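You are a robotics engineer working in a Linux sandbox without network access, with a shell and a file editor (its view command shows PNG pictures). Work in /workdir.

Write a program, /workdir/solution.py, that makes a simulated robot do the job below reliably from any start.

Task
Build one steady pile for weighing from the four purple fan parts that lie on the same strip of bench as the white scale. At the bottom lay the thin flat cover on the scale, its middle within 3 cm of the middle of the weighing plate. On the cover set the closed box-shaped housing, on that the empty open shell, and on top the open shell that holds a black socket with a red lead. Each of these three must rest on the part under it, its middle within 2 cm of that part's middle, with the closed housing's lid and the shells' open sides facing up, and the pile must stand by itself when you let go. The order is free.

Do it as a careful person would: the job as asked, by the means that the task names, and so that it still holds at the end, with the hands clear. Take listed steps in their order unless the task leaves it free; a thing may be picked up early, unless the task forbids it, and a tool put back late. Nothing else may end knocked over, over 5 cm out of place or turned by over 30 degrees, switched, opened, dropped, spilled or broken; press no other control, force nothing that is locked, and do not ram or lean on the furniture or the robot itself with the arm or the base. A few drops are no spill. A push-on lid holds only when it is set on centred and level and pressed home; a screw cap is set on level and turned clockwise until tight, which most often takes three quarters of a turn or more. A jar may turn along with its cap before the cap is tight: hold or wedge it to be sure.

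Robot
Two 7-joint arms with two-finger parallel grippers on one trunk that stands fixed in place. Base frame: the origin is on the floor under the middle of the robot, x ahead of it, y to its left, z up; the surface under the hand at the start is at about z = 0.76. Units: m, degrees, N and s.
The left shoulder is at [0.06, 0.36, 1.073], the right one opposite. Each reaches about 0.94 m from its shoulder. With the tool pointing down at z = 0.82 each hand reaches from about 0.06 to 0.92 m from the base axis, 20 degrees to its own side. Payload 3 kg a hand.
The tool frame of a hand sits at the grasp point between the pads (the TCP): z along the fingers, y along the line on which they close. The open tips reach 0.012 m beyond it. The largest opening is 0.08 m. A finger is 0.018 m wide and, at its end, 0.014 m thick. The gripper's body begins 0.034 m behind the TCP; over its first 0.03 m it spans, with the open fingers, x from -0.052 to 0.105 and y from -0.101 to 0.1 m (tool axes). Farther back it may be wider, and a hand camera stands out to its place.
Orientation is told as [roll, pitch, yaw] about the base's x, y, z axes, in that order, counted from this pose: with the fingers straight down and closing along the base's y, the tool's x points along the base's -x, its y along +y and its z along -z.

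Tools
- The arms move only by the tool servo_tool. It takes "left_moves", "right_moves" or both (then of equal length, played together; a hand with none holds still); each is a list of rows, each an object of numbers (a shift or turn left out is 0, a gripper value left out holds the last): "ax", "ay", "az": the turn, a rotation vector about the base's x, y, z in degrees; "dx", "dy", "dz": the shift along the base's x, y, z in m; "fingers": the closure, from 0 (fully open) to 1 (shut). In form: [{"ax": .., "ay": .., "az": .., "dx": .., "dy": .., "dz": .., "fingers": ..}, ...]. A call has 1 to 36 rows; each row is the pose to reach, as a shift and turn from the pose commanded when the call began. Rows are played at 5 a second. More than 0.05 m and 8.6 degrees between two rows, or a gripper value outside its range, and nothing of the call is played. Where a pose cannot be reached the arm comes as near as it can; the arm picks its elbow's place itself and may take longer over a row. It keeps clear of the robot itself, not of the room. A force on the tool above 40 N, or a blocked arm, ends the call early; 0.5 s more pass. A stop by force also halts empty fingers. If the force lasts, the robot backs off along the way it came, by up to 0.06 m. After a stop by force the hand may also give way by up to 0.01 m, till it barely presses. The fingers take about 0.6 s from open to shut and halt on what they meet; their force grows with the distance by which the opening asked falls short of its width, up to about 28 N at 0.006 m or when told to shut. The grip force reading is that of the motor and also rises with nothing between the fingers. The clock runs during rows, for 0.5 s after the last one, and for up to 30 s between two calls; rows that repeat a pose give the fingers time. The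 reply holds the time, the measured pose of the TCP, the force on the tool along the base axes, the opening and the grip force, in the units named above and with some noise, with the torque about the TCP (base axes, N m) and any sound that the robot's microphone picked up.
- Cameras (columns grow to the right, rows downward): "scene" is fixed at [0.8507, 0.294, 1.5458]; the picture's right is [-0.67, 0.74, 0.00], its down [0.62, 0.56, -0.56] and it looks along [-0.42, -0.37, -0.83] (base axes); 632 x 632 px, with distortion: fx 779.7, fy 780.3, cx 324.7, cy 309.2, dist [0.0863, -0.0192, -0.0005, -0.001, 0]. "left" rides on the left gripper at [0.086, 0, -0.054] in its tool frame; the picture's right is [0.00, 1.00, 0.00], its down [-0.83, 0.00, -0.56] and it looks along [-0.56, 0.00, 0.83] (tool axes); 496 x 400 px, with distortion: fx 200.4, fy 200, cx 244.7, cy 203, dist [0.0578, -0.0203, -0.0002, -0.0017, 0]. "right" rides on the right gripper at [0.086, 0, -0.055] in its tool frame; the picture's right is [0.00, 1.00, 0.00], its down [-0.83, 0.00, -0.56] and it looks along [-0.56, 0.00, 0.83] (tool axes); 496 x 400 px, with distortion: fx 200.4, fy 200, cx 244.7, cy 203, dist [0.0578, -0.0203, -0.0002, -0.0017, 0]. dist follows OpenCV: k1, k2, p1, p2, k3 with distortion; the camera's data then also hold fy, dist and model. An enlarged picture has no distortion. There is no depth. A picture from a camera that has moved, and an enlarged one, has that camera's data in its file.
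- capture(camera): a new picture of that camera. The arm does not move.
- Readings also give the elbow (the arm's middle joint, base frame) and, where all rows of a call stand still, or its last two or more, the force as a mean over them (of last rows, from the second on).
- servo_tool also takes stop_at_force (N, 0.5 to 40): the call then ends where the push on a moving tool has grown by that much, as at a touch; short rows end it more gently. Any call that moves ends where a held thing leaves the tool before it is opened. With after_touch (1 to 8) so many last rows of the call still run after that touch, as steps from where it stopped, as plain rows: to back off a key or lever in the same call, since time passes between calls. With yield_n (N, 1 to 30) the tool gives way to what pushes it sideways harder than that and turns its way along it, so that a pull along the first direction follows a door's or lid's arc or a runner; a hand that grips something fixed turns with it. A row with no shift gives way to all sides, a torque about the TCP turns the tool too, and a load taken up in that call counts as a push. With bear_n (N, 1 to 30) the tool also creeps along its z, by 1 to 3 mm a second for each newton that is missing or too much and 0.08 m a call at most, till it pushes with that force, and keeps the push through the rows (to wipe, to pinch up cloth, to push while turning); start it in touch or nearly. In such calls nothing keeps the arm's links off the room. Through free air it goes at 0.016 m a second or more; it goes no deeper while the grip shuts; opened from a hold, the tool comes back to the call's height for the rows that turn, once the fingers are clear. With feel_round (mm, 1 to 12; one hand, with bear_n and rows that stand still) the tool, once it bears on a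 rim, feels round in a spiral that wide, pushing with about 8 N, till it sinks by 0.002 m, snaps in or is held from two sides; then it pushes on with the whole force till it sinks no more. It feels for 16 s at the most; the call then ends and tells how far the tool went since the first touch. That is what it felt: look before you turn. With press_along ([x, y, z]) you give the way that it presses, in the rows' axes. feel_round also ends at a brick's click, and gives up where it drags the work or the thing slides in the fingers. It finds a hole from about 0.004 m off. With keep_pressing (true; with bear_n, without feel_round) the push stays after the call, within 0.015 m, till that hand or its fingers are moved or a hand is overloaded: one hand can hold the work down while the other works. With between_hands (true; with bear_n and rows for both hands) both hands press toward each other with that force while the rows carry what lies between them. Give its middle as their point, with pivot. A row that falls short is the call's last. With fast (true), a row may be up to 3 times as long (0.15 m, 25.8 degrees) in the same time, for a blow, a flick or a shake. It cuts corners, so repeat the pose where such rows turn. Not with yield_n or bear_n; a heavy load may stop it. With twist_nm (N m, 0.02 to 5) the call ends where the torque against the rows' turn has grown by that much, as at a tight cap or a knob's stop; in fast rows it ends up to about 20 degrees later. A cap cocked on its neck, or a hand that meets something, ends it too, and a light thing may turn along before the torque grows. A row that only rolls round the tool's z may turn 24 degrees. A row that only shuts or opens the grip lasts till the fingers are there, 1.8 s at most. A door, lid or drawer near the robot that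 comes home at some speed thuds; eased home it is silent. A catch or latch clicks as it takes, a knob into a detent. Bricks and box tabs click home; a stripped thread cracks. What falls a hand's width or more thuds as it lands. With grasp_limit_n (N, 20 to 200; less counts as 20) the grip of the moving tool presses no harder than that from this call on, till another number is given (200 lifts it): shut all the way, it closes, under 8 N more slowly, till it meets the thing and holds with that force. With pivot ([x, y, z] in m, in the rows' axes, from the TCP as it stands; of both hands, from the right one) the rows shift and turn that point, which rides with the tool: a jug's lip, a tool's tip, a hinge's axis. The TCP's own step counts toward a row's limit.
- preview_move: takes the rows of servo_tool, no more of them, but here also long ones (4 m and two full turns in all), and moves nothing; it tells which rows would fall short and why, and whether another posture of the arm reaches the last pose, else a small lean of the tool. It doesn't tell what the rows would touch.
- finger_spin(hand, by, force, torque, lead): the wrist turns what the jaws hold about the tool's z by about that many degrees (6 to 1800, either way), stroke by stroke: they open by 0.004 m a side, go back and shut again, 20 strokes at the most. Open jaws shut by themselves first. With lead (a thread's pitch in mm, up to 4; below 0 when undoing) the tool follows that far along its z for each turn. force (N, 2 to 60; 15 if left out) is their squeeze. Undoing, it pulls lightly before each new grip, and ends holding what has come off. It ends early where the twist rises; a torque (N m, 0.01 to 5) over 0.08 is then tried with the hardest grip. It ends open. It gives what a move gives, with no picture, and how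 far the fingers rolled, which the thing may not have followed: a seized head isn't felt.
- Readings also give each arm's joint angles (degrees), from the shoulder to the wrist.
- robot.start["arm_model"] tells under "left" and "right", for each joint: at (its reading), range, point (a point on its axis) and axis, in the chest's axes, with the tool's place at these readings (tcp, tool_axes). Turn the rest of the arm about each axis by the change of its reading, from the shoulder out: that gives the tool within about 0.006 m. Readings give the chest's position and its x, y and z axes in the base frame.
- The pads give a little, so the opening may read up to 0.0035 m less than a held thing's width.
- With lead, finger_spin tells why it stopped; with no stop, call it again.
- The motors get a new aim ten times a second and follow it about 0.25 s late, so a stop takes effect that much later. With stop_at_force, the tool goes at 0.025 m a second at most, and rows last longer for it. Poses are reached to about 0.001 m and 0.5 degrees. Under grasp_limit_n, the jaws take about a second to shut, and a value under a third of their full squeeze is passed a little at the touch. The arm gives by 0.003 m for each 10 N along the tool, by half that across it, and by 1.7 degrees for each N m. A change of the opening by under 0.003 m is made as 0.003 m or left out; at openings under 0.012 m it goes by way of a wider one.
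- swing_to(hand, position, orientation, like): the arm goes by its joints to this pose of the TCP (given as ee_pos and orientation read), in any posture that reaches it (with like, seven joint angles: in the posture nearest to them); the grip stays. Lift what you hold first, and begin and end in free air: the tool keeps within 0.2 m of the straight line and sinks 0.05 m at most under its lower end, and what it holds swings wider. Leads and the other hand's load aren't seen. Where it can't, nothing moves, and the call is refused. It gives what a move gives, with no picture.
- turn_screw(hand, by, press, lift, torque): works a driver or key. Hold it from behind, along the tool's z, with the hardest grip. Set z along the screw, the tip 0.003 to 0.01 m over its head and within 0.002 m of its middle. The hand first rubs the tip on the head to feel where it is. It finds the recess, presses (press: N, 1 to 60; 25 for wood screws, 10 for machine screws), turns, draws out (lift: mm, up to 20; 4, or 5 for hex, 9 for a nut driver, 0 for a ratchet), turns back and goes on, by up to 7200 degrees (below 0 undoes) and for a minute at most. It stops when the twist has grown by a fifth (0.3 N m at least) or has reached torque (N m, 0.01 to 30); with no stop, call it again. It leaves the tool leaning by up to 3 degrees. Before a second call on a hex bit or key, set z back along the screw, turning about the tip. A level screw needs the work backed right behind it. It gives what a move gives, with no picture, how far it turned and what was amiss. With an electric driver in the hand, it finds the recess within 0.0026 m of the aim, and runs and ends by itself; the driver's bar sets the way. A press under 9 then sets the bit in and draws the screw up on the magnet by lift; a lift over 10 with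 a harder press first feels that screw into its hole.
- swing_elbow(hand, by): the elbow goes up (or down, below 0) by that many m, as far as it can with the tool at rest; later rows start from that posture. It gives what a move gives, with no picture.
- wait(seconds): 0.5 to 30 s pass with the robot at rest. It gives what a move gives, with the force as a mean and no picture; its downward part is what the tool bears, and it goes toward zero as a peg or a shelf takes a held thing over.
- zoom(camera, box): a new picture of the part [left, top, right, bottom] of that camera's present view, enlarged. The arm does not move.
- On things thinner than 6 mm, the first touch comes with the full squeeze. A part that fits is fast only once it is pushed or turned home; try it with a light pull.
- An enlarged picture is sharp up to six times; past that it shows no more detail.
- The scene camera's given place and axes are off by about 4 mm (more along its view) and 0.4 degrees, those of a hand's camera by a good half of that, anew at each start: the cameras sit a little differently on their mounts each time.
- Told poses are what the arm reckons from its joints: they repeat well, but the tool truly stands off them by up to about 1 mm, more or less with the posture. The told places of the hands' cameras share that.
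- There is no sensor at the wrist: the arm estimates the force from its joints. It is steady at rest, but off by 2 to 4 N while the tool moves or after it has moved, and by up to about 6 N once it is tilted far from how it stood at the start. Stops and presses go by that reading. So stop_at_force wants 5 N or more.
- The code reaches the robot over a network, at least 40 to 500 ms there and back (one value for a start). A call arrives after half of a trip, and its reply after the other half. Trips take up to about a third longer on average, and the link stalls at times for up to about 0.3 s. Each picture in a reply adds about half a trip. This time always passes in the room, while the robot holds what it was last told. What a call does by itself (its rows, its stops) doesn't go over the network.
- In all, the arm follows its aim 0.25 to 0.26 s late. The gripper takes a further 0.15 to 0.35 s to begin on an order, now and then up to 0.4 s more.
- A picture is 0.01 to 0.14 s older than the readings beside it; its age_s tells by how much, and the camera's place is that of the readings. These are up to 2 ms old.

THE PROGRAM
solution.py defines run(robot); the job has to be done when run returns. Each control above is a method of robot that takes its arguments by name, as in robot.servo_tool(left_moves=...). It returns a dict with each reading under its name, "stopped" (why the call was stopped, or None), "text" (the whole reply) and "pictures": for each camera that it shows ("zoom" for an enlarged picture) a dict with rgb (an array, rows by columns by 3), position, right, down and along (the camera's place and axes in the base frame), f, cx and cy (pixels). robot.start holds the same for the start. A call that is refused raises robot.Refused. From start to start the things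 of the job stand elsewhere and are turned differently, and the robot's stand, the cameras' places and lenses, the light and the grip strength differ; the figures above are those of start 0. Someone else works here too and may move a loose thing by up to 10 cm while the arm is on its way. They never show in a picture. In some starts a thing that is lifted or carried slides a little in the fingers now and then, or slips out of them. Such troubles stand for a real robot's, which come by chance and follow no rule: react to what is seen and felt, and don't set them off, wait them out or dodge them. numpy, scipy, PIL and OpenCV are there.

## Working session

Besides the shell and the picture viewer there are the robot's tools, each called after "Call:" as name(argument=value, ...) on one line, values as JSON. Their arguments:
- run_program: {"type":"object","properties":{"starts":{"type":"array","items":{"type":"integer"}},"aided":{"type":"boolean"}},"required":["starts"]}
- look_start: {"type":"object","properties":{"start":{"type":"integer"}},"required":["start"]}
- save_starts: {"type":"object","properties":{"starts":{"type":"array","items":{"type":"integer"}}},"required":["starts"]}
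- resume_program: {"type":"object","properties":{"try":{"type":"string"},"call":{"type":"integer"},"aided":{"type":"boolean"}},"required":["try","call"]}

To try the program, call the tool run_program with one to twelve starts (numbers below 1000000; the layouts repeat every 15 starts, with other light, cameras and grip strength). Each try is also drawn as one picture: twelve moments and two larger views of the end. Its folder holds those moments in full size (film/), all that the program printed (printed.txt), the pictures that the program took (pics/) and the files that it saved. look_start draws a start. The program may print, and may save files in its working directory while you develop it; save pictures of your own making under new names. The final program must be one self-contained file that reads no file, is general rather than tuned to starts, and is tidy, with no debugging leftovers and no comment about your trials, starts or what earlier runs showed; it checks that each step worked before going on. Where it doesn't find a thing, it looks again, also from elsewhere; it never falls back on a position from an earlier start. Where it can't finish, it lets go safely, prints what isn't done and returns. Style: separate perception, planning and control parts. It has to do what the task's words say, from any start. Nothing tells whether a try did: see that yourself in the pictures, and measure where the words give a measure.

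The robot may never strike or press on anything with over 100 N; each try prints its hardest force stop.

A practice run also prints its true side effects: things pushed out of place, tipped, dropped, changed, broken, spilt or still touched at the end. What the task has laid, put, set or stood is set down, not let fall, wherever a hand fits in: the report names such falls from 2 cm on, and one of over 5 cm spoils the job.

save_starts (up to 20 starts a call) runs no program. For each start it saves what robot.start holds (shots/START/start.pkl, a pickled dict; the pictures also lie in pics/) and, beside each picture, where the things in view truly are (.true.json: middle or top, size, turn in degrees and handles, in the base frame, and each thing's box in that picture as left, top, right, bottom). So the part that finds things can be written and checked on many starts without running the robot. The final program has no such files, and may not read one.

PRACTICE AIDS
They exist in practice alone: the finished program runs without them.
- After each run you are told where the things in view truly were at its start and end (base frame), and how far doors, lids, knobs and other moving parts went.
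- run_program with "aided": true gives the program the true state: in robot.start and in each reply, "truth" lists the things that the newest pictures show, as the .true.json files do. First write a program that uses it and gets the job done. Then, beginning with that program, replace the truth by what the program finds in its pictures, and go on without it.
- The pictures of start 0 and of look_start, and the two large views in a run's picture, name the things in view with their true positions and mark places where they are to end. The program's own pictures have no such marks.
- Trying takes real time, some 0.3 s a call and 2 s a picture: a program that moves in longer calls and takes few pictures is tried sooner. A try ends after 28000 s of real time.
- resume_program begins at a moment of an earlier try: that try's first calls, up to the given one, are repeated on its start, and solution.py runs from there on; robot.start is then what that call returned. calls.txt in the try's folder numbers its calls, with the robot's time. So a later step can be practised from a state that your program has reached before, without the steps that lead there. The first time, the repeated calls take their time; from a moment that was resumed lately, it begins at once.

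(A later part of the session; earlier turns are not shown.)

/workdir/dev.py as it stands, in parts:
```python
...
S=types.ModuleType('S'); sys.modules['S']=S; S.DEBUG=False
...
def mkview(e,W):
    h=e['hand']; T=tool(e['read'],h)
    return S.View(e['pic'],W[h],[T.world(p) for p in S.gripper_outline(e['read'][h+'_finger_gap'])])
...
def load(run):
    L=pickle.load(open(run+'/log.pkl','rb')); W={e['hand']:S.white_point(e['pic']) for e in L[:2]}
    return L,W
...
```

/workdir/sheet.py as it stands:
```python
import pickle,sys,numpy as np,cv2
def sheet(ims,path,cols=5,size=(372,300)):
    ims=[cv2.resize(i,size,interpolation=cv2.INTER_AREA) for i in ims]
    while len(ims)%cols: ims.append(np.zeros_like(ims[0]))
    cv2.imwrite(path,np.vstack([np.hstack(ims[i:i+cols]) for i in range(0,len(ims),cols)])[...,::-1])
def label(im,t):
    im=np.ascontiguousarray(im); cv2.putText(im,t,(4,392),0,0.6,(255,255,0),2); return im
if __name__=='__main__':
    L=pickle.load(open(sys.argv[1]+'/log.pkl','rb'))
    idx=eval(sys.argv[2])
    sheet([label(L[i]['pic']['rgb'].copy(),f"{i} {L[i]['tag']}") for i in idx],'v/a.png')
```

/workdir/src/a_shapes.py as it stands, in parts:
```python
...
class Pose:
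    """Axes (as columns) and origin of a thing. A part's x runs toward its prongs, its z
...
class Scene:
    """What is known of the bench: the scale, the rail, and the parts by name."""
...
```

Call:
run_program(starts=[2,8,21], aided=true)

```text
start 2: the program crashed; ended at 3 s after 3 calls; force stops 0; side effects: none; picture: runs/008_start2/film.png
truly, at the start (base frame, m): fan cover middle [0.562, 0.142, 0.763], turned 90.0 degrees; kitchen scale pan top [0.662, -0.05, 0.778], turned 90.0 degrees; closed fan shell middle [0.735, -0.22, 0.774], turned 90.0 degrees; fan shell middle [0.735, 0.12, 0.774], turned 90.0 degrees; fan cover middle [0.735, -0.222, 0.79], turned 90.0 degrees; wired fan shell middle [0.635, -0.31, 0.774], turned 90.0 degrees; belt speed dial middle [0.664, 0.415, 0.827], turned to 0.0 degrees (shut -60.0, open 60.0); belt direction switch middle [0.734, 0.412, 0.827], turned to 0.0 degrees (shut 0.0, open 60.0); socket lead middle [0.636, -0.312, 0.779], turned to -80.0 degrees (shut 0.0, open 105.0); charging socket middle [0.635, -0.287, 0.766], turned 90.0 degrees; small button middle [0.649, -0.291, 0.764], turned 90.0 degrees; kitchen scale tare button middle [0.766, 0.005, 0.779], slid to -0.0 (shut 0.0, open 0.002); belt mains switch middle [0.734, 0.478, 0.827], turned to 60.0 degrees (shut 0.0, open 60.0); kitchen scale middle [0.68, -0.05, 0.769], turned 90.0 degrees; belt stop button middle [0.668, 0.525, 0.825], slid to -0.0 (shut 0.0, open 0.004); marker pen middle [0.715, -0.47, 0.769], turned 90.0 degrees
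truly, at the end (base frame, m): fan cover middle [0.562, 0.142, 0.763], turned 90.0 degrees; kitchen scale pan top [0.662, -0.05, 0.778], turned 90.0 degrees; closed fan shell middle [0.735, -0.22, 0.774], turned 90.0 degrees; fan shell middle [0.735, 0.12, 0.774], turned 90.0 degrees; fan cover middle [0.735, -0.222, 0.79], turned 90.0 degrees; wired fan shell middle [0.635, -0.31, 0.774], turned 90.0 degrees; charging socket middle [0.635, -0.287, 0.766], turned 90.0 degrees; socket lead middle [0.636, -0.312, 0.779], turned to -80.0 degrees (shut 0.0, open 105.0); small button middle [0.649, -0.291, 0.764], turned 90.0 degrees; kitchen scale middle [0.68, -0.05, 0.769], turned 90.0 degrees; belt speed dial middle [0.664, 0.415, 0.827], turned to 0.0 degrees (shut -60.0, open 60.0); kitchen scale tare button middle [0.766, 0.005, 0.779], slid to -0.0 (shut 0.0, open 0.002); belt direction switch middle [0.734, 0.412, 0.827], turned to 0.0 degrees (shut 0.0, open 60.0); belt mains switch middle [0.734, 0.478, 0.827], turned to 60.0 degrees (shut 0.0, open 60.0); marker pen middle [0.715, -0.47, 0.769], turned 90.0 degrees; belt stop button middle [0.668, 0.525, 0.825], slid to -0.0 (shut 0.0, open 0.004)
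truly, parts that move: belt speed dial turns from -60 (shut) to 60 (open) degrees: 0 at the start, 0 to 0 on the way, 0 at the end; belt direction switch turns from 0 (shut) to 60 (open) degrees: 0 at the start, 0 to 0 on the way, 0 at the end; socket lead turns from 0 (shut) to 105 (open) degrees: -80 at the start, -80 to -80 on the way, -80 at the end; kitchen scale tare button slides from 0 (shut) to 2 (open) mm: -0 at the start, -0 to -0 on the way, -0 at the end; belt mains switch turns from 0 (shut) to 60 (open) degrees: 60 at the start, 60 to 60 on the way, 60 at the end; belt stop button slides from 0 (shut) to 4 (open) mm: -0 at the start, -0 to -0 on the way, -0 at the end
   scale 0.53 [0.0, 0.01]
Traceback (most recent call last):
  File "solution.py", line 1197, in run
    try: _run(robot)
         ~~~~^^^^^^^
  File "solution.py", line 1169, in run
    job.search(views)
    ~~~~~~~~~~^^^^^^^
  File "solution.py", line 998, in search
    while self.scene.missing and (patch := stray_purple(views, self.scene, allowed)):
                                           ~~~~~~~~~~~~^^^^^^^^^^^^^^^^^^^^^^^^^^^^
  File "solution.py", line 505, in stray_purple
    over_scale = np.linalg.norm(GRID - scene.plate[:2], axis=2) < 0.15
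                                       ^^^^^^^^^^^
  File "solution.py", line 176, in plate
    return self.scale.world(PLATE_MIDDLE)
           ^^^^^^^^^^^^^^^^
AttributeError: 'NoneType' object has no attribute 'world'

start 8: the program ran to its end; ended at 81 s after 32 calls; force stops 0; side effects: none; picture: runs/008_start8/film.png
truly, at the start (base frame, m): fan cover middle [0.605, 0.18, 0.763], turned 90.0 degrees; kitchen scale pan top [0.612, -0.05, 0.778], turned 90.0 degrees; closed fan shell middle [0.685, -0.22, 0.774], turned 90.0 degrees; fan shell middle [0.685, 0.12, 0.774], turned 90.0 degrees; fan cover middle [0.685, -0.221, 0.79], turned 90.0 degrees; wired fan shell middle [0.585, -0.31, 0.774], turned 90.0 degrees; socket lead middle [0.586, -0.312, 0.779], turned to -80.0 degrees (shut 0.0, open 105.0); charging socket middle [0.585, -0.286, 0.766], turned 90.0 degrees; small button middle [0.599, -0.29, 0.764], turned 90.0 degrees; belt speed dial middle [0.614, 0.415, 0.827], turned to 0.0 degrees (shut -60.0, open 60.0); belt direction switch middle [0.684, 0.412, 0.827], turned to 0.0 degrees (shut 0.0, open 60.0); kitchen scale middle [0.63, -0.05, 0.769], turned 90.0 degrees; belt mains switch middle [0.684, 0.478, 0.827], turned to 60.0 degrees (shut 0.0, open 60.0); marker pen middle [0.665, -0.47, 0.769], turned 90.0 degrees; belt stop button middle [0.618, 0.525, 0.825], slid to -0.0 (shut 0.0, open 0.004); kitchen scale tare button middle [0.716, 0.005, 0.779], slid to -0.0 (shut 0.0, open 0.002)
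truly, at the end (base frame, m): fan cover middle [0.605, 0.18, 0.763], turned 90.0 degrees; kitchen scale pan top [0.612, -0.05, 0.778], turned 90.0 degrees; closed fan shell middle [0.685, -0.22, 0.774], turned 90.0 degrees; fan shell middle [0.685, 0.12, 0.774], turned 90.0 degrees; fan cover middle [0.685, -0.221, 0.79], turned 90.0 degrees; wired fan shell middle [0.585, -0.31, 0.774], turned 90.0 degrees; socket lead middle [0.586, -0.312, 0.779], turned to -80.0 degrees (shut 0.0, open 105.0); charging socket middle [0.585, -0.286, 0.766], turned 90.0 degrees; small button middle [0.599, -0.29, 0.764], turned 90.0 degrees; kitchen scale tare button middle [0.716, 0.005, 0.779], slid to -0.0 (shut 0.0, open 0.002); kitchen scale middle [0.63, -0.05, 0.769], turned 90.0 degrees; belt speed dial middle [0.614, 0.415, 0.827], turned to 0.0 degrees (shut -60.0, open 60.0); marker pen middle [0.665, -0.47, 0.769], turned 90.0 degrees; belt direction switch middle [0.684, 0.412, 0.827], turned to 0.0 degrees (shut 0.0, open 60.0); belt mains switch middle [0.684, 0.478, 0.827], turned to 60.0 degrees (shut 0.0, open 60.0)
truly, parts that move: socket lead turns from 0 (shut) to 105 (open) degrees: -80 at the start, -80 to -80 on the way, -80 at the end; belt speed dial turns from -60 (shut) to 60 (open) degrees: 0 at the start, 0 to 0 on the way, 0 at the end; belt direction switch turns from 0 (shut) to 60 (open) degrees: 0 at the start, 0 to 0 on the way, 0 at the end; belt mains switch turns from 0 (shut) to 60 (open) degrees: 60 at the start, 60 to 60 on the way, 60 at the end; belt stop button slides from 0 (shut) to 4 (open) mm: -0 at the start, -0 to -0 on the way, -0 at the end; kitchen scale tare button slides from 0 (shut) to 2 (open) mm: -0 at the start, -0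 to -0 on the way, -0 at the end
   scale 0.64 [0.58, 0.01]
   identify [('housing', 42.8, 0, 90), ('empty shell', 42.4, 0, 90), ('wired shell', 42.4, 0, 90), ('housing', 41.8, 180, 90)] 0.99
   identify [('empty shell', 35.5, 0, 90), ('wired shell', 35.5, 0, 90), ('empty shell', 33.4, 180, 90), ('wired shell', 33.4, 180, 90)] 0.98
   identify [('wired shell', 42.0, 0, 91), ('wired shell', 39.7, 180, 91), ('wired shell', 33.6, 6, -90), ('wired shell', 33.5, 174, -90)] 1.0
   identify [('cover', 29.4, 0, 90), ('cover', 29.2, 180, 90), ('cover', 18.9, 180, -90), ('cover', 18.6, 0, -90)] 1.0
{'housing': (array([ 0.685, -0.22 ,  0.777]), 90, 0), 'empty shell': (array([ 0.585, -0.31 ,  0.773]), 90, 0), 'wired shell': (array([0.685, 0.12 , 0.775]), 91, 0), 'cover': (array([0.605, 0.179, 0.765]), 90, 0)}

start 21: the program ran to its end; ended at 89 s after 32 calls; force stops 0; side effects: none; picture: runs/008_start21/film.png
truly, at the start (base frame, m): fan cover middle [0.496, 0.149, 0.763], turned 90.0 degrees; kitchen scale pan top [0.562, 0.0, 0.778], turned 90.0 degrees; closed fan shell middle [0.635, -0.17, 0.774], turned 90.0 degrees; fan shell middle [0.635, 0.17, 0.774], turned 90.0 degrees; fan cover middle [0.635, -0.172, 0.79], turned 90.0 degrees; wired fan shell middle [0.535, -0.26, 0.774], turned 90.0 degrees; socket lead middle [0.536, -0.262, 0.779], turned to -80.0 degrees (shut 0.0, open 105.0); small button middle [0.549, -0.241, 0.764], turned 90.0 degrees; charging socket middle [0.535, -0.237, 0.766], turned 90.0 degrees; belt speed dial middle [0.564, 0.465, 0.827], turned to 0.0 degrees (shut -60.0, open 60.0); belt direction switch middle [0.634, 0.462, 0.827], turned to 0.0 degrees (shut 0.0, open 60.0); kitchen scale middle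 [0.58, 0.0, 0.769], turned 90.0 degrees; marker pen middle [0.615, -0.42, 0.769], turned 90.0 degrees; kitchen scale tare button middle [0.666, 0.055, 0.779], slid to -0.0 (shut 0.0, open 0.002); belt mains switch middle [0.634, 0.528, 0.827], turned to 60.0 degrees (shut 0.0, open 60.0); belt stop button middle [0.568, 0.575, 0.825], slid to -0.0 (shut 0.0, open 0.004)
truly, at the end (base frame, m): fan cover middle [0.496, 0.149, 0.763], turned 90.0 degrees; kitchen scale pan top [0.562, 0.0, 0.778], turned 90.0 degrees; closed fan shell middle [0.635, -0.17, 0.774], turned 90.0 degrees; fan shell middle [0.635, 0.17, 0.774], turned 90.0 degrees; fan cover middle [0.635, -0.172, 0.79], turned 90.0 degrees; wired fan shell middle [0.535, -0.26, 0.774], turned 90.0 degrees; socket lead middle [0.536, -0.262, 0.779], turned to -80.0 degrees (shut 0.0, open 105.0); charging socket middle [0.535, -0.237, 0.766], turned 90.0 degrees; small button middle [0.549, -0.241, 0.764], turned 90.0 degrees; kitchen scale tare button middle [0.666, 0.055, 0.779], slid to -0.0 (shut 0.0, open 0.002); kitchen scale middle [0.58, 0.0, 0.769], turned 90.0 degrees; belt speed dial middle [0.564, 0.465, 0.827], turned to 0.0 degrees (shut -60.0, open 60.0); marker pen middle [0.615, -0.42, 0.769], turned 90.0 degrees; belt direction switch middle [0.634, 0.462, 0.827], turned to 0.0 degrees (shut 0.0, open 60.0); belt mains switch middle [0.634, 0.528, 0.827], turned to 60.0 degrees (shut 0.0, open 60.0)
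truly, parts that move: socket lead turns from 0 (shut) to 105 (open) degrees: -80 at the start, -80 to -80 on the way, -80 at the end; belt speed dial turns from -60 (shut) to 60 (open) degrees: 0 at the start, 0 to 0 on the way, 0 at the end; belt direction switch turns from 0 (shut) to 60 (open) degrees: 0 at the start, 0 to 0 on the way, 0 at the end; kitchen scale tare button slides from 0 (shut) to 2 (open) mm: -0 at the start, -0 to -0 on the way, -0 at the end; belt mains switch turns from 0 (shut) to 60 (open) degrees: 60 at the start, 60 to 60 on the way, 60 at the end; belt stop button slides from 0 (shut) to 4 (open) mm: -0 at the start, -0 to -0 on the way, -0 at the end
   scale 0.57 [0.33, 0.01]
   identify [('housing', 37.7, 173, 90), ('empty shell', 37.7, 0, 90), ('wired shell', 37.7, 0, 90), ('empty shell', 35.9, 180, 90)] 0.95
   identify [('empty shell', 43.7, 0, 90), ('wired shell', 43.7, 0, 90), ('empty shell', 43.0, 180, 90), ('wired shell', 43.0, 180, 90)] 0.86
   identify [('wired shell', 36.8, 0, 88), ('wired shell', 35.3, 175, 87), ('cover', 31.3, 176, 90), ('cover', 31.0, 10, 90)] 0.93
   identify [('cover', 25.6, 0, 90), ('cover', 24.9, 180, 90), ('cover', 15.3, 180, -90), ('cover', 15.2, 0, -90)] 0.81
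{'housing': (array([ 0.536, -0.26 ,  0.77 ]), 90, 173), 'empty shell': (array([ 0.635, -0.172,  0.775]), 90, 0), 'wired shell': (array([0.637, 0.172, 0.775]), 88, 0), 'cover': (array([0.499, 0.151, 0.764]), 90, 0)}
```

```bash
cd /workdir; cat >> dev.py <<'E'
def log(run): return pickle.load(open('runs/'+run+'/log.pkl','rb'))
def lv(e): return mkview(e,{e['hand']:e['white']})
def lscene(e):
    s=e['scene']; return S.Scene(S.Pose(*s['scale']),S.Pose(*s['rail']),{n:S.Pose(*p) for n,p in s['parts'].items()})
E
cat > t4.py <<'E'
from dev import *
ims=[e['pic']['rgb'] for e in log('008_start2')[:2]]+[e['pic']['rgb'] for e in log('008_start21')[:2]]
L=log('008_start21')
ims+=[e['pic']['rgb'] for e in L[2:14]]
sheet(ims,'v/a.png',4,(496,400))
E
python t4.py
```

```text
(no output)
```

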